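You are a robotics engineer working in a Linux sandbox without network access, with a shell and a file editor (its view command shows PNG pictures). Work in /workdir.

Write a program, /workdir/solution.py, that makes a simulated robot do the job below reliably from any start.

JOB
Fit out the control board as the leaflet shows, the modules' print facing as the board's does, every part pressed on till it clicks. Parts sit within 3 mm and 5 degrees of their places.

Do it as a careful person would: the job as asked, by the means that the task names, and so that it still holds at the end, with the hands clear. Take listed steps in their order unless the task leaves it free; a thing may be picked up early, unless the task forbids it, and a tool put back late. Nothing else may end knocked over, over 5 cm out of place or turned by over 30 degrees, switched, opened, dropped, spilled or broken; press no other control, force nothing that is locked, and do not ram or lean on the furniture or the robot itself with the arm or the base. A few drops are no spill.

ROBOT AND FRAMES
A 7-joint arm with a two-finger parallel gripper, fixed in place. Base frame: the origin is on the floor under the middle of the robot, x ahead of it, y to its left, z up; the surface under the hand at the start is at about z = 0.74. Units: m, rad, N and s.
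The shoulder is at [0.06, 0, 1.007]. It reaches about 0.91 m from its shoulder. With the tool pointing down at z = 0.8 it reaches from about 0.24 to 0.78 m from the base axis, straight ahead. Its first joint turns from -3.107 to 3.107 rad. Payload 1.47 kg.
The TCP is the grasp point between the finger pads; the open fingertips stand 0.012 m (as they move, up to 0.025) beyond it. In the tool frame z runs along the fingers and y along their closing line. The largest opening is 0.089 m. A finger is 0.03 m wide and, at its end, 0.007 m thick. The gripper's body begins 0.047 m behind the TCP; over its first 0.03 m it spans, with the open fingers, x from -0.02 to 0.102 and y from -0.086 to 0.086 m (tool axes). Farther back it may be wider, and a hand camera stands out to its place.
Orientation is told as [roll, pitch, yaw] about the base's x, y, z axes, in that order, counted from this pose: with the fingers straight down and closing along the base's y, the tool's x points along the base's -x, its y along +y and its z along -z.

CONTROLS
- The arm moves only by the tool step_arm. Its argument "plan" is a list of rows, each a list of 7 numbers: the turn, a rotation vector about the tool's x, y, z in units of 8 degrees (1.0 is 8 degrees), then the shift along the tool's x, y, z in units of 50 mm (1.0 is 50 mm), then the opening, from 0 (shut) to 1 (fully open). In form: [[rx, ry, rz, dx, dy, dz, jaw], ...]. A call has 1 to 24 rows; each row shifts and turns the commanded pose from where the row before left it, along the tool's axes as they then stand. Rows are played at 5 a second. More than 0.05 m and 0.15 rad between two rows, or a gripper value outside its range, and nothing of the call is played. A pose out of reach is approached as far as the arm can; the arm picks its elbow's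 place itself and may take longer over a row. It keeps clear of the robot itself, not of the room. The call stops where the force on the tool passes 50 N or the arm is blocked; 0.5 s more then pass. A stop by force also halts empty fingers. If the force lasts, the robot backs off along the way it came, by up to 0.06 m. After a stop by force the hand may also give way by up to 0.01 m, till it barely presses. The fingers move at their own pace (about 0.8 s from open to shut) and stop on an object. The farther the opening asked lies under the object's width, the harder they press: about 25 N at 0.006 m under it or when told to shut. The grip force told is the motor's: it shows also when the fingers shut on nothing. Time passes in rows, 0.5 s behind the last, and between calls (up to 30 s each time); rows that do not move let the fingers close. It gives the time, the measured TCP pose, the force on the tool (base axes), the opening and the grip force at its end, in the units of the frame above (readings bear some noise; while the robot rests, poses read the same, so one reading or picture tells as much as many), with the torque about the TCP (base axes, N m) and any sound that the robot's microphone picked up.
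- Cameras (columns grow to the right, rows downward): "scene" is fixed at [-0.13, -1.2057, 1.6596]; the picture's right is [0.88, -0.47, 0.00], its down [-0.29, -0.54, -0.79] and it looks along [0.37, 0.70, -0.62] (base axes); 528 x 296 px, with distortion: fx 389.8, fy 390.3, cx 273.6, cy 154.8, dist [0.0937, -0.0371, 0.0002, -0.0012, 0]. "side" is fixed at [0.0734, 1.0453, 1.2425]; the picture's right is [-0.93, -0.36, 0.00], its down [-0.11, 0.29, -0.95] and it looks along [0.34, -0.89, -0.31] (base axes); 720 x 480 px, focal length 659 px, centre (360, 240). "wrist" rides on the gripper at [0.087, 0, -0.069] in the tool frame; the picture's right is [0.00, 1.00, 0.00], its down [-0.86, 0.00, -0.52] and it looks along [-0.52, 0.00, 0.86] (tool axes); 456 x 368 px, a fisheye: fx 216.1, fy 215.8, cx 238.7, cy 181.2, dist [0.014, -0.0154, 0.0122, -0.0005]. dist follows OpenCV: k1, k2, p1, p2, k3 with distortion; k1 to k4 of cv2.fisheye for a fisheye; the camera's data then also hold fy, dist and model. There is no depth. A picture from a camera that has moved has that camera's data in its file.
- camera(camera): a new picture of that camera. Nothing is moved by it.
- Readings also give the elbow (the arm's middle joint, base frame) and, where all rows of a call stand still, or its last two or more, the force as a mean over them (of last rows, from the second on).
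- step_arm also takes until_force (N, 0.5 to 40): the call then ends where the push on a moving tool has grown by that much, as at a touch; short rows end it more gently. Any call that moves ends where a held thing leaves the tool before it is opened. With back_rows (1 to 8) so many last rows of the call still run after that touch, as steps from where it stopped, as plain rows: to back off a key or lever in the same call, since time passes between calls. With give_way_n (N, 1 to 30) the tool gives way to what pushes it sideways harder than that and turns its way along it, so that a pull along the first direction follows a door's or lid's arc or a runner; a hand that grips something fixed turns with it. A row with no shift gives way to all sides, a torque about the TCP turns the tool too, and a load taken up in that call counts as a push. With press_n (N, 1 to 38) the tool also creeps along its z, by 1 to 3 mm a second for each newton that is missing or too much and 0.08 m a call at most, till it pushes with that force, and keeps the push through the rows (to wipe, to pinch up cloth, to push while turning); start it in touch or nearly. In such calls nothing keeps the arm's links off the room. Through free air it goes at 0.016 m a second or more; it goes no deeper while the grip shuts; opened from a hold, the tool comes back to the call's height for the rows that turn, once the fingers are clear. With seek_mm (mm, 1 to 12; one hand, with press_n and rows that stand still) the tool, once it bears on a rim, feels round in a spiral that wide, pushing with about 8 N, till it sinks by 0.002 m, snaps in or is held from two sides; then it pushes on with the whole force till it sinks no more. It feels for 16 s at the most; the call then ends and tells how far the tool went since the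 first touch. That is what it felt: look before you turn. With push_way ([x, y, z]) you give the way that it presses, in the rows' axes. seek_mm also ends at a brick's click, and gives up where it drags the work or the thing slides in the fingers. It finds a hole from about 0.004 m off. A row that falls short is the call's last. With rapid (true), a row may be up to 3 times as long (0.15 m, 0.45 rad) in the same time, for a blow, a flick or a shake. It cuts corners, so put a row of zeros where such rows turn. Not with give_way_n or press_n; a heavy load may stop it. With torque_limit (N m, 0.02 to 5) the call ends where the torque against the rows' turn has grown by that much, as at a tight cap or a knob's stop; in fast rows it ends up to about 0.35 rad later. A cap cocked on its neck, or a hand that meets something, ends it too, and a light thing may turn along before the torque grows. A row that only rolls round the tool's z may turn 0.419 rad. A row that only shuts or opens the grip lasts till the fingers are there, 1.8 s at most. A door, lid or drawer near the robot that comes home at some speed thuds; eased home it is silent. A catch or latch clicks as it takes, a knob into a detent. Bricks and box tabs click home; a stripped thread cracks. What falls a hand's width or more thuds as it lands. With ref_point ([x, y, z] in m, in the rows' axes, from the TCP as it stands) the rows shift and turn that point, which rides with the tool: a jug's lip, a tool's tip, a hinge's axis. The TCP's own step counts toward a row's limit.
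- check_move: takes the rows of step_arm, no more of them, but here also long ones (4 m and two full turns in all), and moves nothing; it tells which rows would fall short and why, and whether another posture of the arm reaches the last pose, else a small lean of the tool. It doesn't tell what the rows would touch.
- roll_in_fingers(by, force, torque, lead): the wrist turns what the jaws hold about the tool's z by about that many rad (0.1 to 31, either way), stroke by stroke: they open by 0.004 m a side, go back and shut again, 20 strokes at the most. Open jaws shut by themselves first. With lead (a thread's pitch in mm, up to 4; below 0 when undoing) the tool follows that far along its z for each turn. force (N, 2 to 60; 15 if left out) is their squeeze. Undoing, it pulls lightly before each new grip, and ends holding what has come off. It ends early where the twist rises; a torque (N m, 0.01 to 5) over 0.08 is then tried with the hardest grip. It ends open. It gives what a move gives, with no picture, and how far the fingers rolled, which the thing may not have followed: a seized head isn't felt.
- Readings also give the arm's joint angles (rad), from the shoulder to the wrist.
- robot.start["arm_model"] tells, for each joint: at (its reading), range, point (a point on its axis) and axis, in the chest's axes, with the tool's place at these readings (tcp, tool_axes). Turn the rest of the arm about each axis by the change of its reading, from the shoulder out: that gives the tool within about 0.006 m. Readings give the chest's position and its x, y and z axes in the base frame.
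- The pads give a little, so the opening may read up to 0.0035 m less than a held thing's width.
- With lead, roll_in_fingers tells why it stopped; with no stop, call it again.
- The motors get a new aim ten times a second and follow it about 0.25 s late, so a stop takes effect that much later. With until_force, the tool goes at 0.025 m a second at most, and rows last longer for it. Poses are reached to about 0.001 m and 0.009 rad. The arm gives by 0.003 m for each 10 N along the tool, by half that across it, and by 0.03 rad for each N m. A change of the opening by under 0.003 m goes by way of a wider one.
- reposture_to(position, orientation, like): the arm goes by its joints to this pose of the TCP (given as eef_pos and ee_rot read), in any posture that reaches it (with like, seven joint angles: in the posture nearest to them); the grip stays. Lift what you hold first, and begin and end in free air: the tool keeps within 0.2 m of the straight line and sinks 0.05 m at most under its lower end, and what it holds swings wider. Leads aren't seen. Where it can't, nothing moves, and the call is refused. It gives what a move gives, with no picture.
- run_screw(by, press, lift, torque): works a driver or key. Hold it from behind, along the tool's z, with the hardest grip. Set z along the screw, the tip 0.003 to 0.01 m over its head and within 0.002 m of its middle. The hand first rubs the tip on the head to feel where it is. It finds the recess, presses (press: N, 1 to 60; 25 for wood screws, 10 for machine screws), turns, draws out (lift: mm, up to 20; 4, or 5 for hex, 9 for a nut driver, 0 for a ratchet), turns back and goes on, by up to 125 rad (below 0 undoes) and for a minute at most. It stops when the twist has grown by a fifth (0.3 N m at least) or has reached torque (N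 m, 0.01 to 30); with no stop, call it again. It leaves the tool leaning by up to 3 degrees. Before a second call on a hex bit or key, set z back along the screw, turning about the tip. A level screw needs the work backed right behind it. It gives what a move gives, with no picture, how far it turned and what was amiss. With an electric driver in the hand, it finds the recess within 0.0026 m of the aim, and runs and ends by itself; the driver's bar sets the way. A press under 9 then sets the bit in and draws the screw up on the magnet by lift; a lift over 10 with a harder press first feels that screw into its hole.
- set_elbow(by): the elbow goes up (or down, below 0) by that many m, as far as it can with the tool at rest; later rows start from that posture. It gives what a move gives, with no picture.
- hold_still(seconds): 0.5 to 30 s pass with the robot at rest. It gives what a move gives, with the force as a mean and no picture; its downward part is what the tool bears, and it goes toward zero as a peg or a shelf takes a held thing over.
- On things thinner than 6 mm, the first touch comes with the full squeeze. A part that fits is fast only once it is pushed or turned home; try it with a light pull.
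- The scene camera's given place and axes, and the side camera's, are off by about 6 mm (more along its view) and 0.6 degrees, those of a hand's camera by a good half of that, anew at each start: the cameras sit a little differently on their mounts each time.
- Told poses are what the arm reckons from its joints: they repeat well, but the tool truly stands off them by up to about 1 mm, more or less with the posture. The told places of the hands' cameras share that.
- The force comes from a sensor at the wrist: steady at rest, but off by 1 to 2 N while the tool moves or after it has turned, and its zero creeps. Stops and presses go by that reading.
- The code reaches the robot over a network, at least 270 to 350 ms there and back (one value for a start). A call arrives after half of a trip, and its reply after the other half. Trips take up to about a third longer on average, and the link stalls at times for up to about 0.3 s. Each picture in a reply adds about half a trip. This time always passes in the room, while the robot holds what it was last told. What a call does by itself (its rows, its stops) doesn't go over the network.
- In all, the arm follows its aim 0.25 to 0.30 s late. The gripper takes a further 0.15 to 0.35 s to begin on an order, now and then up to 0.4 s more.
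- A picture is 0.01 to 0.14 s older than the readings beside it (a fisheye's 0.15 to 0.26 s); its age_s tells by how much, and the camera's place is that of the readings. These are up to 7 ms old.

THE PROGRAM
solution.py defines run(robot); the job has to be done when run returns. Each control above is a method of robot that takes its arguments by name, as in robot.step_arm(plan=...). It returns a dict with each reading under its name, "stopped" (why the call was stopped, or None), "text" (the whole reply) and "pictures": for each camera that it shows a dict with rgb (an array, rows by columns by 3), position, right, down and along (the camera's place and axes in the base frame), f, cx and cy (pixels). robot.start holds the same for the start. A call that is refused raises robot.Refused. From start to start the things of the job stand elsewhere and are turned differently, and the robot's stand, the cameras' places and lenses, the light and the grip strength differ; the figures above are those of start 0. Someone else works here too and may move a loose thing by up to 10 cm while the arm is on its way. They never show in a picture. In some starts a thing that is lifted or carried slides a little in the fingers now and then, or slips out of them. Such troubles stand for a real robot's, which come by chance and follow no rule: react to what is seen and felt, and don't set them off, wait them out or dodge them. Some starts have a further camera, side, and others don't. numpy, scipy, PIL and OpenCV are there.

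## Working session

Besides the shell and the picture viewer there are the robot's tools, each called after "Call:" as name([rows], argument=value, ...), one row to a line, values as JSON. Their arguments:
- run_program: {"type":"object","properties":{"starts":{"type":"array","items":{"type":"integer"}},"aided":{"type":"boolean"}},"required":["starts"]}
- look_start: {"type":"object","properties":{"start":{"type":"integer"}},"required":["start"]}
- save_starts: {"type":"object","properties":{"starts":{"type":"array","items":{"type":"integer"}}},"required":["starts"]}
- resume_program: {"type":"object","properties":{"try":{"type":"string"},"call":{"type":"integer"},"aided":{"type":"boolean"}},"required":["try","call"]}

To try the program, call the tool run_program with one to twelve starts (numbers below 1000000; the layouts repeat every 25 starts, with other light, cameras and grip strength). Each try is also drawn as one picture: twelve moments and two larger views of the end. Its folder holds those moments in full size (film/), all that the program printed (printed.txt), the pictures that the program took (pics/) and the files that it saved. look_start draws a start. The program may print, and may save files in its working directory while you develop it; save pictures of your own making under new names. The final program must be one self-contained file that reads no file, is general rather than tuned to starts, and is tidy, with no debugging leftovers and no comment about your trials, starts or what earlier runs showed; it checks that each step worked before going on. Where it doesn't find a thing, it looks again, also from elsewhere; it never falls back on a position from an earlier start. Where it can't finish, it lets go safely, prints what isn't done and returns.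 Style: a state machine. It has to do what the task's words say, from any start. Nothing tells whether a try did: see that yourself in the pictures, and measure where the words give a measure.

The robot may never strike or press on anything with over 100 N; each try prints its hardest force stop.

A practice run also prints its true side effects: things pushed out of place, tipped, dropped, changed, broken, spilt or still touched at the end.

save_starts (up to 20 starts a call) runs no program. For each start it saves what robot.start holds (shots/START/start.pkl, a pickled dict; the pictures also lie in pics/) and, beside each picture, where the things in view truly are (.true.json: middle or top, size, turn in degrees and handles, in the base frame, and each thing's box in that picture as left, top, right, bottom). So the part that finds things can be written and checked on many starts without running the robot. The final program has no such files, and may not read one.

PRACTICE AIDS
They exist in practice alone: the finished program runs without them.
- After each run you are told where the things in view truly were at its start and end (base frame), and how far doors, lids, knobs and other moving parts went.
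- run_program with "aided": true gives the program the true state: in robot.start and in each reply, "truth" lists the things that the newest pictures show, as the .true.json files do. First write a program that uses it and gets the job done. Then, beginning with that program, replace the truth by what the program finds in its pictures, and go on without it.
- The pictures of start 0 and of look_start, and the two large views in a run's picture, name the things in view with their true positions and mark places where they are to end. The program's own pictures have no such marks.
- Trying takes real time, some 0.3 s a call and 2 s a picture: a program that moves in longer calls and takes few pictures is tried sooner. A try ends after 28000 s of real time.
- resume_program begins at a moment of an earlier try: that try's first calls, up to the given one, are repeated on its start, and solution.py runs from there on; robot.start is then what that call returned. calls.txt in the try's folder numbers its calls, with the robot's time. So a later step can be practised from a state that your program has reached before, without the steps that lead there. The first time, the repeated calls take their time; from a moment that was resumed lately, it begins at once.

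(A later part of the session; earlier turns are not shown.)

```bash
cd /workdir; cat src/a_geom.py src/b_view.py src/c_shape.py
```

```text
import itertools
import math
from collections import namedtuple
from functools import cached_property

import cv2
import numpy as np
from scipy import ndimage
from scipy.optimize import linear_sum_assignment
from scipy.spatial.transform import Rotation

MM = 1e-3
DEG = math.pi / 180
EX, EY, EZ = np.eye(3)
CORNERS = np.array(list(itertools.product((-1, 1), repeat=3)), float)
HALF_TURN = np.diag([-1.0, -1.0, 1.0, 1.0])
BENCH_Z = 0.74


# --------------------------------------------------------------------------- geometry

def rot(vector):
    """Rotation matrix of a rotation vector."""
    return cv2.Rodrigues(np.asarray(vector, float))[0]


def rotvec(matrix):
    return Rotation.from_matrix(matrix[:3, :3]).as_rotvec()


def pose(position=(0, 0, 0), axes=None):
    out = np.eye(4)
    out[:3, 3] = position
    if axes is not None:
        out[:3, :3] = axes
    return out


def inv(frame):
    return pose(-frame[:3, :3].T @ frame[:3, 3], frame[:3, :3].T)


def apply(frame, points):
    return np.asarray(points) @ frame[:3, :3].T + frame[:3, 3]


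def shifted(frame, offset):
    return pose(frame[:3, 3] + offset, frame[:3, :3])


def unit(vector):
    return vector / max(np.linalg.norm(vector), 1e-12)


def heading(angle):
    return np.array([math.cos(angle), math.sin(angle), 0.0])


def azimuth(vector):
    return math.atan2(vector[1], vector[0])


def wrap(angle):
    return (angle + math.pi) % (2 * math.pi) - math.pi


def cross(a, b):
    return np.array([a[1] * b[2] - a[2] * b[1], a[2] * b[0] - a[0] * b[2], a[0] * b[1] - a[1] * b[0]])


def between(a, b, share):
    """Pose that lies a share of the straight way from a to b."""
    turn = rot(rotvec(a[:3, :3].T @ b[:3, :3]) * share)
    return pose(a[:3, 3] + share * (b[:3, 3] - a[:3, 3]), a[:3, :3] @ turn)


def apart(a, b):
    """Distance and angle between two poses."""
    return np.linalg.norm(a[:3, 3] - b[:3, 3]), np.linalg.norm(rotvec(a[:3, :3].T @ b[:3, :3]))


class Boxes:
    """A set of oriented boxes, for clearance checks."""

    def __init__(self, frames=(), halves=()):
        self.frames = np.array(frames, float).reshape(-1, 4, 4)
        self.halves = np.array(halves, float).reshape(-1, 3)

    def __add__(self, other):
        return Boxes(np.concatenate([self.frames, other.frames]), np.concatenate([self.halves, other.halves]))

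    def at(self, *frames):
        return Boxes([frame @ self.frames for frame in frames], [self.halves] * len(frames))

    def hide(self, points, eye):
        """Which points lie in or behind a box as seen from the eye."""
        back = self.frames[:, :3, :3].transpose(0, 2, 1)
        pace = 1 / (back @ (points - eye).T + 1e-12)
        middle, width = back @ (self.frames[:, :3, 3:] - eye[:, None]) * pace, self.halves[..., None] * np.abs(pace)
        enter, leave = (middle - width).max(1), (middle + width).min(1)
        return ((enter < leave) & (enter < 1) & (leave > 0)).any(0)

    def near(self, point, distance):
        local = np.abs(np.einsum("bi,bij->bj", point - self.frames[:, :3, 3], self.frames[:, :3, :3]))
        keep = np.linalg.norm(np.maximum(local - self.halves, 0), axis=1) < distance
        return Boxes(self.frames[keep], self.halves[keep])

    def corners(self):
        turned = (CORNERS * self.halves[:, None]) @ self.frames[:, :3, :3].transpose(0, 2, 1)
        return (turned + self.frames[:, None, :3, 3]).reshape(-1, 3)

    def grown(self, by):
        return Boxes(self.frames, self.halves + by)

    def gap(self, other, enough=0.05):
        """Least clearance to another set by separating axes; below zero where they overlap."""
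        offset = other.frames[None, :, :3, 3] - self.frames[:, None, :3, 3]
        local = np.abs(np.einsum("abi,bij->abj", offset, other.frames[:, :3, :3])) - other.halves
        rough = np.linalg.norm(np.maximum(local, 0), axis=2) - np.linalg.norm(self.halves, axis=1)[:, None]
        i, j = np.nonzero(rough < enough)
        if not len(i):
            return enough
        a = self.frames[i, :3, :3].transpose(0, 2, 1)
        b = other.frames[j, :3, :3].transpose(0, 2, 1)
        mixed = np.cross(a[:, :, None], b[:, None]).reshape(-1, 9, 3)
        length = np.linalg.norm(mixed, axis=2, keepdims=True)
        axes = np.concatenate([a, b, np.where(length > 1e-3, mixed / np.maximum(length, 1e-3), a[:, :1])], 1)
        spans = (np.abs(axes @ a.transpose(0, 2, 1)) @ self.halves[i, :, None]
                 + np.abs(axes @ b.transpose(0, 2, 1)) @ other.halves[j, :, None])
        return min(enough, float((np.abs(axes @ offset[i, j, :, None]) - spans).max(1).min()))


# --------------------------------------------------------------------------- arm and hand

SHOULDER = np.array([0.06, 0.0, 1.007])
UPPER_ARM = (0.293, 0.0525)
FOREARM = (0.3425, -0.0775)
WRIST = (0.247, 0.076)
JOINT_LOW = np.array([-3.05, -2.02, -3.05, -0.05, -3.05, -1.65, -3.05])
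JOINT_HIGH = np.array([3.05, 2.05, 3.05, 3.15, 3.05, 3.10, 3.05])
TOOL_DOWN = np.diag([-1.0, 1.0, -1.0])


def tool_axes(facing, lean=0.0):
    """Tool axes with the camera's side toward `facing` and the fingers leaning that way."""
    return rot(EZ * (facing + math.pi)) @ TOOL_DOWN @ rot(EY * lean)


def forward(q):
    """Tool pose, elbow point and wrist point at the joint angles q."""
    axes = rot(EZ * q[0]) @ rot(EY * q[1]) @ rot(EZ * q[2])
    elbow = SHOULDER + axes @ [UPPER_ARM[1], 0, UPPER_ARM[0]]
    axes = axes @ rot(EY * q[3])
    wrist = elbow + axes @ [FOREARM[1], 0, FOREARM[0]]
    axes = axes @ rot(EZ * q[4]) @ rot(EY * q[5])
    return pose(wrist + axes @ [-WRIST[1], 0, WRIST[0]], axes @ rot(EZ * (q[6] + math.pi))), elbow, wrist


def posture(tool, slack=0.004, margin=0.2):
    """Elbow-up joint angles that reach a tool pose, or None."""
    upper, fore = math.hypot(*UPPER_ARM), math.hypot(*FOREARM)
    along = tool[:3, 2]
    flange = tool[:3, 3] - WRIST[0] * along - SHOULDER
    best = None
    for bend in (1, -1):
        out = unit(cross(along, cross(EZ, flange)))
        for _ in range(25):
            wrist = flange - WRIST[1] * out
            span = np.linalg.norm(wrist)
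            reach = min(max(span, 0.1), upper + fore - slack)
            slope = math.atan2(math.hypot(wrist[0], wrist[1]), wrist[2])
            q2 = (slope - math.acos((upper ** 2 + reach ** 2 - fore ** 2) / (2 * upper * reach))
                  - math.atan2(UPPER_ARM[1], UPPER_ARM[0]))
            dip = (slope + math.acos((fore ** 2 + reach ** 2 - upper ** 2) / (2 * fore * reach))
                   - math.atan2(FOREARM[1], FOREARM[0]))
            q1 = azimuth(wrist)
            axis5 = math.sin(dip) * heading(q1) + math.cos(dip) * EZ
            axis6 = bend * unit(cross(axis5, along))
            change = cross(along, axis6) - out
            out = unit(out + 0.7 * change)
            if change @ change < 1e-6:
                break
        else:
            continue
        axis4 = heading(q1 + math.pi / 2)
        q = np.array([q1, q2, 0.0, dip - q2, math.atan2(cross(axis4, axis6) @ axis5, axis4 @ axis6),
                      bend * math.acos(min(1.0, axis5 @ along)),
                      math.atan2(cross(out, tool[:3, 0]) @ along, out @ tool[:3, 0])])
        fits = np.all(q > JOINT_LOW + margin) and np.all(q < JOINT_HIGH - margin) and abs(q[4]) < 2.0
        if fits and 0.13 < span <= upper + fore - slack and (best is None or abs(q[4]) < abs(best[4]) - 0.5):
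            best = q
        if best is not None and abs(best[4]) < 1.5:
            break
    return best


def fingertip(opening):
    """How far the fingertips stand beyond the TCP at an opening."""
    return math.sqrt(0.055 ** 2 - (opening / 2 - 0.009) ** 2) - 0.030


def hand_boxes(opening):
    """The hand with its camera and the wrist, in the tool frame."""
    tip, half = fingertip(opening), opening / 2
    spans = [((-0.027, -0.052, -0.078), (0.027, 0.052, -0.046)),
             ((-0.040, -0.055, -0.160), (0.040, 0.055, -0.078)),
             ((-0.058, -0.020, -0.135), (-0.030, 0.020, -0.085)),
             ((-0.048, -0.048, -0.290), (0.048, 0.048, -0.160)),
             ((0.070, -0.020, -0.100), (0.116, 0.020, -0.058)),
             ((0.030, -0.012, -0.135), (0.095, 0.012, -0.085))]
    for side in (1, -1):
        spans += [((-0.016, side * half, tip - 0.014), (0.016, side * (half + 0.007), tip)),
                  ((-0.016, side * half, tip - 0.036), (0.016, side * (half + 0.013), tip - 0.014)),
                  ((-0.016, side * half, tip - 0.050), (0.016, side * (half + 0.025), tip - 0.036)),
                  ((-0.016, side * half, tip - 0.090), (0.016, side * (half + 0.038), tip - 0.050))]
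    spans = np.array(spans)
    return Boxes([pose(middle) for middle in spans.mean(1)], np.abs(spans[:, 1] - spans[:, 0]) / 2)


# --------------------------------------------------------------------------- pictures

CAMERA_MOUNT = pose([0.0871, 0.0, -0.0685], rot(-EY * 31.15 * DEG) @ rot(EZ * 90 * DEG))


def sample(image, pixels, outside=0.0, smooth=cv2.INTER_LINEAR):
    """Values of an image at an array of pixel positions."""
    flat = np.asarray(pixels, np.float32).reshape(-1, 2)
    padded = np.zeros((len(flat) // 256 + 1, 256, 2), np.float32)
    padded.reshape(-1, 2)[:len(flat)] = flat
    out = cv2.remap(image, padded, None, smooth, borderMode=cv2.BORDER_CONSTANT, borderValue=(outside,) * 4)
    return out.reshape((-1,) + image.shape[2:])[:len(flat)].reshape(np.shape(pixels)[:-1] + image.shape[2:])


def lattice(xs, ys, z=0.0):
    """Points on a level grid, indexed by x and y."""
    return np.stack(np.broadcast_arrays(np.asarray(xs)[:, None], np.asarray(ys)[None], z), -1)


class View:
    """One picture with its camera; `opening` is the gripper's for a picture from the hand."""

    def __init__(self, picture, opening=None, correction=np.eye(4)):
        axes = np.array([picture["right"], picture["down"], picture["along"]], float).T
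        self.told = pose(picture["position"], Rotation.from_matrix(axes).as_matrix())
        self.frame = self.told @ correction
        self.focal = np.array([picture["f"], picture.get("fy", picture["f"])])
        self.centre = np.array([picture["cx"], picture["cy"]])
        self.dist = [float(k) for k in picture.get("dist", np.zeros(5))]
        self.fisheye = picture.get("model") == "fisheye"
        self.rgb = np.asarray(picture["rgb"], np.float32)
        self.open = np.zeros(self.rgb.shape[:2], np.uint8)
        self.open[3:-3, 3:-3] = 1
        self.hues = None
        if opening is not None:
            self.mask_hand(opening)

    @property
    def eye(self):
        return self.frame[:3, 3]

    @property
    def tool(self):
        return self.told @ inv(CAMERA_MOUNT)

    @cached_property
    def grain(self):
        """At each pixel the doubled direction across an edge; its length nears 1 on a clear edge."""
        tone = cv2.GaussianBlur(np.log(self.rgb + 25), (0, 0), 0.7)
        dx, dy = (cv2.Sobel(tone, cv2.CV_32F, *order, scale=1 / 8) for order in ((1, 0), (0, 1)))
        xx, yy, xy = (dx * dx).mean(2), (dy * dy).mean(2), (dx * dy).mean(2)
        nearby = cv2.GaussianBlur(xx + yy, (0, 0), 1.5)
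        return np.dstack([xx - yy, 2 * xy]) / (0.8 * (xx + yy) + 0.3 * nearby + 0.03 ** 2)[..., None]

    def mask_hand(self, opening):
        """Leave out the lens's black rim, the gripper's body and the fingers."""
        rows, columns = np.indices(self.open.shape)
        across, down = (columns - self.centre[0]) / self.focal[0], (rows - self.centre[1]) / self.focal[1]
        self.open[(np.hypot(across, down) > 1.11) | (down > 0.60)] = 0
        hand = hand_boxes(opening).at(self.tool)
        for frame, half in zip(hand.frames[-8:], hand.halves[-8:]):
            outline = cv2.convexHull(self.project(apply(frame, CORNERS * half)).round().astype(np.int32))
            cv2.fillConvexPoly(self.open, outline, 0)
            cv2.polylines(self.open, [outline], True, 0, 3)

    def project(self, points):
        local = (np.asarray(points) - self.eye) @ self.frame[:3, :3]
        k = self.dist
        side = np.maximum(np.hypot(local[..., 0], local[..., 1]), 1e-9)
        if self.fisheye:
            angle = np.minimum(np.arctan2(side, local[..., 2]), 1.6)
            s = angle * angle
            radius = angle * (1 + s * (k[0] + s * (k[1] + s * (k[2] + s * k[3]))))
        else:
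            slope = np.minimum(side / np.maximum(local[..., 2], 1e-9), 1.5)
            s = slope * slope
            radius = slope * (1 + s * (k[0] + s * (k[1] + s * k[4])))
        return local[..., :2] * (radius / side)[..., None] * self.focal + self.centre

    def sees(self, points, screens=Boxes()):
        """Which points are in the picture and not behind one of the boxes."""
        seen = sample(self.open, self.project(points), smooth=cv2.INTER_NEAREST) > 0
        seen[seen] = ~screens.hide(points[seen], self.eye)
        return seen


PAINTS = {"plate": (193, 205, 190), "paper": (180, 183, 162), "pink": (215, 150, 150), "white": (200, 213, 205),
          "grey": (152, 163, 147), "metal": (145, 155, 144), "black": (56, 63, 57), "label": (48, 84, 128),
          "slate": (105, 128, 130), "teal": (34, 138, 135), "orange": (205, 112, 38), "red": (180, 54, 45),
          "blue": (48, 82, 152), "yellow": (205, 188, 58), "amber": (225, 198, 60), "brown": (113, 89, 66),
          "cream": (228, 230, 180), "green": (80, 175, 106), "circuit": (24, 68, 40), "purple": (124, 94, 163)}


class Palette:
    """Tells how well the colour of a pixel suits a paint, under the light that the board's plate shows."""

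    STEP = np.array([0.04, 0.04, 0.12])
    LOW = np.array([-1.8, -1.8, 2.4])
    SIZE = (86, 72, 30)

    def __init__(self, plate, bench):
        self.gain = PAINTS["plate"] / plate
        self.bench = bench * self.gain
        self.chance = np.random.default_rng(0).normal(size=(5, 20000, 3))
        level, shade = self.chance[:2, :, :1]
        self.ground = self.density(self.bench * np.exp(0.2 * level - 0.45 * np.maximum(shade - 0.6, 0)), 0.008)
        self.tables = {}

    def cells(self, rgb):
        tone = np.log(np.maximum(rgb, 0) + 12)
        place = np.stack([tone[..., 0] - tone[..., 1], tone[..., 2] - tone[..., 1], tone.mean(-1)], -1)
        return np.ravel_multi_index(np.moveaxis(((place - self.LOW) / self.STEP).astype(int), -1, 0), self.SIZE, "clip")

    def density(self, colours, cast):
        colours = np.minimum(colours * (1 + cast * self.chance[3]) + 1.2 * self.chance[4], 255 * self.gain)
        counts = np.bincount(self.cells(colours), minlength=math.prod(self.SIZE)) / len(colours)
        return ndimage.gaussian_filter(counts.reshape(self.SIZE), 0.4 + 20 * cast).ravel()

    def table(self, paint, lit):
        """Faces that look up are lit and may glare; the others are dim and take on the bench's colour."""
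        if (paint, lit) not in self.tables:
            level, gloss, bounce = self.chance[:3, :, :1]
            if paint == "bench":
                likely, other = self.ground, 2e-4
            elif lit:
                colours = (PAINTS[paint] * np.exp(0.17 * level - 0.04)) ** 2.2 + (30 * np.exp(gloss)) ** 2.2
                likely, other = self.density(colours ** (1 / 2.2), 0.02), self.ground + 6e-5
            else:
                tint = (self.bench / self.bench[1]) ** np.clip(0.45 - 0.25 * level + 0.25 * bounce, 0, 1.5)
                colours = PAINTS[paint] * np.exp(0.38 * level - 0.88) * tint + 3 * gloss - 1
                likely, other = self.density(colours, 0.035), self.ground + 3e-5
            self.tables[paint, lit] = (likely / (likely + other)).astype(np.float32)
        return self.tables[paint, lit]

    def suits(self, view, pixels, paint, lit=True):
        """From 0 to 1 for each pixel."""
        if view.hues is None:
            view.hues = self.cells(cv2.GaussianBlur(view.rgb, (0, 0), 0.7) * self.gain).astype(np.float32)
        return self.table(paint, lit)[sample(view.hues, pixels, smooth=cv2.INTER_NEAREST).astype(int)]


# --------------------------------------------------------------------------- shapes

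Block = namedtuple("Block", "paint middle half bevel")


def block(paint, width, depth, low, high=None, x=0.0, y=0.0, bevel=0.0):
    """A painted box, in mm; without a top it is a flat patch of print or the mouth of a socket."""
    high = low if high is None else high
    return Block(paint, np.array([x, y, (low + high) / 2]) * MM, np.array([width, depth, high - low]) / 2 * MM,
                 bevel * MM)


def spread(half, pitch):
    """Evenly spaced places between -half and half."""
    count = max(1, round(2 * half / pitch))
    return (2 * np.arange(count) + 1 - count) * half / count


class Shape:
    """A thing made of blocks, with sample points on its edges and faces.

    Its origin is the middle of its foot, its first block is its body, and `telltale` is the block whose colour
    shows best from above."""

    def __init__(self, *blocks, pitch=0.003, telltale=0):
        self.blocks, self.body, self.telltale = blocks, blocks[0], blocks[telltale]
        solid = [b for b in blocks if b.half[2] > 0]
        patches = [b for b in blocks if b.half[2] == 0]
        self.boxes = Boxes([pose(b.middle) for b in solid], [b.half for b in solid])
        self.core, self.hull = self.boxes.grown(-0.15 * MM), self.boxes.grown(0.7 * pitch)
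        self.corners = self.boxes.corners()
        low, high = self.corners.min(0), self.corners.max(0)
        self.middle, self.half = (low + high) / 2, (high - low) / 2
        edges, faces = [], []
        for b in blocks:
            flat = b.half[2] == 0
            for along, u, v in ((EX, EY, EZ), (EY, EX, EZ), (EZ, EX, EY)):
                for n1, n2 in itertools.product((u, -u), (v,) if flat else (v, -v)):
                    edges += [(b.middle + b.half * (n1 + n2) + s * along, along, n1, n2, b.bevel, b.paint == "line")
                              for s in spread(b.half @ along - b.bevel, pitch) if b.half @ along > 0]
                for normal in (along, -along):
                    faces += [(b.middle + b.half * normal + s * u + t * v, normal, b)
                              for s in spread(b.half @ u, 2 * pitch) for t in spread(b.half @ v, 2 * pitch)
                              if b.paint in PAINTS and (normal[2] > 0 or not flat)]
        faces = [(point, normal, b.paint) for point, normal, b in faces if not any(
            np.all(np.abs(point - o.middle) < o.half + 1.1 * MM) for o in patches if o.half[0] < b.half[0])]
        self.edges = [np.array(column) for column in zip(*edges)]
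        self.faces = [np.array(column) for column in zip(*faces)]
        self.halo = self.edges[0] + 1.3 * pitch * (self.edges[2] + self.edges[3])

    def outline(self, eye):
        """Edge points seen from a place in the shape's frame, their directions, and which are printed lines."""
        seen = ~self.core.hide(self.edges[0], eye)
        points, along, n1, n2, bevel, printed = (column[seen] for column in self.edges)
        a, b = (np.sum((eye - points) * n, 1, keepdims=True) for n in (n1, n2))
        bulge = np.where(a * b > 0, (n1 + n2) / math.sqrt(2), (abs(b) * n1 + abs(a) * n2) / (np.hypot(a, b) + 1e-9))
        return points + bevel[:, None] * (bulge - n1 - n2), along, printed

    def surface(self, eye):
        """Face points seen from a place in the shape's frame, their normals, paints, and how squarely they show."""
        points, normals, paints = self.faces
        square = np.sum((eye - points) * normals, 1) / np.linalg.norm(eye - points, axis=1)
        seen = square > 0.15
        seen[seen] = ~self.core.hide(points[seen], eye)
        return points[seen], normals[seen], paints[seen], square[seen]

    def surround(self, eye):
        """Points that show just outside the shape."""
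        return self.halo[~self.hull.hide(eye + 3 * (self.halo - eye), eye)]

    def resting(self, up, spot, yaw=0.0):
        """Pose of the shape with its direction `up` upward and its middle over a spot on a level surface."""
        level = unit(EY - up * up[1]) if abs(up[1]) < 0.9 else unit(EX - up * up[0])
        axes = rot(EZ * yaw) @ np.array([cross(level, up), level, up])
        return pose(spot + EZ * np.max((self.middle - self.corners) @ up) - axes @ self.middle, axes)
```

```bash
cd /workdir; cat src/d_parts.py src/e_fit.py
```

```text
# --------------------------------------------------------------------------- the kit, as the leaflet shows it

def module(paint, width, height, *details, bevel=0.3, telltale=0):
    """A rail module: a body on two lips, of which the far one is notched for the board's key peg."""
    stub = width / 2 - 4.5
    return Shape(block(paint, width, 50, 5.5, height, bevel=bevel), block(paint, width - 1, 4.4, 0, 5.5, y=-21.2),
                 *[block(paint, stub, 4.4, 0, 5.5, x=side * (4 + stub / 2), y=21.2) for side in (-1, 1)], *details,
                 telltale=telltale)


def terminal(paint):
    return module(paint, 18, 31, block(paint, 18, 24, 31, 43.1, bevel=1), block("white", 14, 8, 43.8), bevel=1.2)


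def io_module(paint):
    return module(paint, 30, 57.1, block("any", 10, 31.3, 57.1, x=4.3))


def relay_base(paint):
    return module(paint, 32, 27, *[block("any", 3.6, 21.3, 27, x=x) for x in (-7, 7)])


BREAKER = module("white", 36, 48.7, block("white", 36, 28, 48.7, 62.7, bevel=1.2),
                 block("black", 29.6, 6.8, 62.7, 69.3, y=-7.4, bevel=1), bevel=1.2)
SUPPLY = module("metal", 46, 71.1, block("label", 43.6, 32, 71.5), block("lettering", 36, 5.6, 71.5, y=10.7),
                block("lettering", 22, 4.8, 71.5, x=7, y=-10.6), bevel=1.2, telltale=4)
LOGIC = module("grey", 70, 61, block("any", 7.3, 14.3, 61, x=23), block("slate", 42, 8.8, 61.3, x=-11, y=11.2),
               block("white", 27.8, 8.7, 61.3, x=-16.7, y=-10.4))
FUSE_BASE = module("brown", 20, 31, block("any", 9.3, 25.3, 31))
BUTTONS = module("green", 66, 27, block("circuit", 62.7, 45, 28), block("black", 58, 10.6, 27, 38, y=16.6, bevel=1),
                 *[block("black", 15.4, 15.4, 27, 33.8, x=x, y=-4.8) for x in (-15.2, 15.2)],
                 block("green", 11.6, 11.6, 31, 40.4, x=-15.2, y=-4.8, bevel=3),
                 block("red", 11.6, 11.6, 31, 40.4, x=15.2, y=-4.8, bevel=3), bevel=1.2, telltale=-1)
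PLUG = Shape(block("green", 14, 35, 6.8, 24.7, bevel=1), block("green", 8.8, 30, 0, 6.8))
MEMORY = Shape(block("purple", 10, 20, 6.8, 30.7, bevel=2), block("metal", 6, 13.4, 0, 6.8), pitch=0.002)
RELAY = Shape(block("amber", 23.2, 29, 10.7, 40.7, bevel=1.8), block("black", 24, 29.8, 6.8, 10.7, bevel=0.5),
              *[block("any", 2, 20, 0, 6.8, x=x) for x in (-7, 7)], block("any", 7.4, 7.4, 41.1))
FUSE = Shape(block("black", 14, 30, 6.8, 26.7, bevel=1.2), block("black", 8, 24, 0, 6.8), block("grey", 4, 20, 27))

Item = namedtuple("Item", "name shape host place")
KIT = (Item("circuit breaker", BREAKER, None, (-104, 56, 14)),
       Item("power supply", SUPPLY, None, (-55, 56, 14)),
       Item("logic controller", LOGIC, None, (11, 56, 14)),
       Item("input module", io_module("teal"), None, (69, 56, 14)),
       Item("output module", io_module("orange"), None, (107, 56, 14)),
       Item("red terminal", terminal("red"), None, (-117, -56, 14)),
       Item("blue terminal", terminal("blue"), None, (-91, -56, 14)),
       Item("yellow terminal", terminal("yellow"), None, (-65, -56, 14)),
       Item("fuse base", FUSE_BASE, None, (-38, -56, 14)),
       Item("black relay base", relay_base("black"), None, (-4, -56, 14)),
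       Item("cream relay base", relay_base("cream"), None, (36, -56, 14)),
       Item("button board", BUTTONS, None, (93, -56, 14)),
       Item("input plug", PLUG, "input module", (4.3, 0, 50.3)),
       Item("output plug", PLUG, "output module", (4.3, 0, 50.3)),
       Item("memory module", MEMORY, "logic controller", (23, 0, 54.3)),
       Item("relay K1", RELAY, "black relay base", (0, 0, 20.3)),
       Item("relay K2", RELAY, "cream relay base", (0, 0, 20.3)),
       Item("fuse", FUSE, "fuse base", (0, 0, 24.3)))

BOARD = Shape(block("plate", 320, 230, 0, 12, bevel=1.3), block("any", 280, 18, 12, 21.8, bevel=0.6),
              *[block("any", 284, 35, 12, 19.4, y=y) for y in (-56, 56)],
              *[block("line", 2 * item.shape.half[0] / MM, 56, 12, x=item.place[0], y=item.place[1])
                for item in KIT if not item.host], pitch=0.005)
STRIP = Shape(block("pink", 264, 50, 0, 14), pitch=0.006)
LEAFLET = Shape(block("paper", 420, 2, 6, 305), pitch=0.015)
LEAFLET_LEAN = pose(axes=rot(-EX * 30 * DEG))
LEAFLET_STAND = Boxes([pose([0, 0.07, 0.153])], [[0.212, 0.072, 0.155]])


# --------------------------------------------------------------------------- fitting shapes to edges

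def trace(shape, frame, view, screens):
    """The edge points of a shape that a view shows, with their pixels and normals in the picture."""
    points, along, printed = shape.outline(apply(inv(frame), view.eye))
    points = apply(frame, points)
    pixels = view.project(points)
    tangents = view.project(points + along @ frame[:3, :3].T * MM) - pixels
    length = np.linalg.norm(tangents, axis=1)
    scale = view.focal[0] * MM / np.linalg.norm(points - view.eye, axis=1)
    keep = view.sees(points, screens) & (length > 0.3 * scale)
    return points[keep], pixels[keep], tangents[keep, ::-1] * (1, -1) / length[keep, None], printed[keep]


def nearest_edges(view, pixels, normals, printed, radius):
    """Distance along each normal to the likeliest edge or dark line, and how clear that is (0 to 1)."""
    steps = np.arange(-round(4 * radius) - 4, round(4 * radius) + 5) * 0.5
    spots = pixels[:, None] + steps[:, None] * normals[:, None]
    aside = (normals[:, ::-1] * (1, -1))[:, None]
    profile = sum(sample(view.rgb, spots + k * aside, smooth=cv2.INTER_CUBIC) for k in (-1.2, 0, 1.2)) / 3
    grey = profile.mean(2)
    rise = np.linalg.norm(profile[:, 4:-2] + profile[:, 5:-1] - profile[:, 2:-4] - profile[:, 1:-5], axis=2) / 3
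    trough = grey[:, 6:] + grey[:, :-6] - 2 * grey[:, 3:-3]
    response = np.where(printed[:, None], np.maximum(trough, 0), rise)
    before, here, after = response[:, :-2], response[:, 1:-1], response[:, 2:]
    clarity = here ** 2 / (here ** 2 + (5 + 0.06 * grey[:, 4:-4]) ** 2) * (here >= before) * (here > after)
    clarity *= sample(view.open, spots[:, 4:-4], smooth=cv2.INTER_NEAREST)
    pick = np.arange(len(pixels)), np.argmax(clarity * here ** 0.25 * np.exp(-0.5 * (steps[4:-4] / radius) ** 2), 1)
    fine = 0.25 * (after[pick] - before[pick]) / np.maximum(2 * here[pick] - before[pick] - after[pick], 1e-6)
    return steps[4:-4][pick[1]] + np.clip(fine, -0.25, 0.25), clarity[pick]


def freedom(shift, turn, axes=np.eye(3)):
    """How far a pose may be off, in mm along and in degrees about the given axes, as rows of twists."""
    return np.kron(np.eye(2), axes.T) * np.r_[np.multiply(shift, MM), np.multiply(turn, DEG)][:, None]


def twisted(frame, twist, centre):
    turn = rot(twist[3:])
    return pose(centre + twist[:3] - turn @ centre, turn) @ frame


def fit(shape, start, views, moves, screens=Boxes(), radii=(3, 2, 2, 1.4, 1, 1), mount=np.zeros((0, 6))):
    """Move a shape until its edges lie on those in the pictures. Gives its pose and the share of edges found.

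    With `mount`, the camera's seat on the hand is solved for as well and the views are corrected."""
    centre, count = apply(start, shape.middle), len(moves)
    state, frame, found = np.zeros(count + len(mount)), start, 0.0
    for radius in radii:
        slopes, offsets, clarities = [np.zeros((0, len(state)))], [np.zeros(0)], [np.zeros(0)]
        for view in views:
            points, pixels, normals, printed = trace(shape, frame, view, screens)
            offset, clarity = nearest_edges(view, pixels, normals, printed, radius)
            pull = np.stack([np.sum((view.project(points + axis * 1e-5) - pixels) * normals, 1) * 1e5
                             for axis in np.eye(3)], 1)
            axes = view.frame[:3, :3]
            slopes.append(np.c_[np.c_[pull, np.cross(points - apply(frame, shape.middle), pull)] @ moves.T,
                                -np.c_[pull @ axes, np.cross(points - view.eye, pull) @ axes] @ mount.T])
            offsets.append(offset)
            clarities.append(clarity)
        slope, offset, clarity = (np.concatenate(column) for column in (slopes, offsets, clarities))
        change = np.zeros(len(state))
        for _ in range(4):
            miss = offset - slope @ change
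            weight = clarity / (1 + (miss / (0.7 * radius)) ** 2) ** 2
            change = np.linalg.solve(slope.T @ (slope * weight[:, None]) + np.eye(len(state)),
                                     slope.T @ (weight * offset) - state)
        state += change
        found = float(clarity @ np.exp(-0.5 * (miss / 0.7) ** 2) / (len(miss) + 5))
        frame = twisted(start, state[:count] @ moves, centre)
        if len(mount):
            for view in views:
                view.frame = view.told @ twisted(np.eye(4), state[count:] @ mount, np.zeros(3))
    return frame, found


def disc(radius, step):
    """Level offsets within a radius."""
    span = np.arange(-(radius // step), radius // step + 1) * step
    offsets = lattice(span, span).reshape(-1, 3)
    return offsets[np.linalg.norm(offsets, axis=1) <= radius]


def ball(radius, step):
    offsets = np.concatenate([disc(radius, step) + k * step * EZ for k in np.arange(-(radius // step), radius // step + 1)])
    return offsets[np.linalg.norm(offsets, axis=1) <= radius]


def sight_board(view, cell=0.005):
    """Rough pose of the board in one picture, and how well it matches (1 at best)."""
    xs, ys = np.arange(-0.3, 1.1, cell), np.arange(-1.0, 1.0, cell)
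    plan = np.log(sample(view.rgb[..., 0], view.project(lattice(xs, ys, BENCH_Z + 0.014))) + 30)
    span = np.arange(-40, 41) * cell
    best = (0.0, None)
    for yaw in np.arange(-90, 90, 3) * DEG:
        x, y, _ = np.abs(lattice(span, span) @ rot(EZ * yaw)).transpose(2, 0, 1)
        pattern = ((x < 0.16) & (y < 0.115)) - 1.3 * ((x < 0.143) & (np.abs(y - 0.056) < 0.0175))
        match = cv2.matchTemplate(plan, pattern.astype(np.float32), cv2.TM_CCOEFF_NORMED)
        i, j = np.unravel_index(match.argmax(), match.shape)
        if match[i, j] > best[0]:
            best = (float(match[i, j]), pose([xs[i + 40], ys[j + 40], BENCH_Z], rot(EZ * yaw)))
    match, board = best
    if board is not None and board[:3, 1] @ (board[:3, 3] - SHOULDER) < 0:
        board = board @ pose(axes=rot(EZ * math.pi))
    return match, board
```

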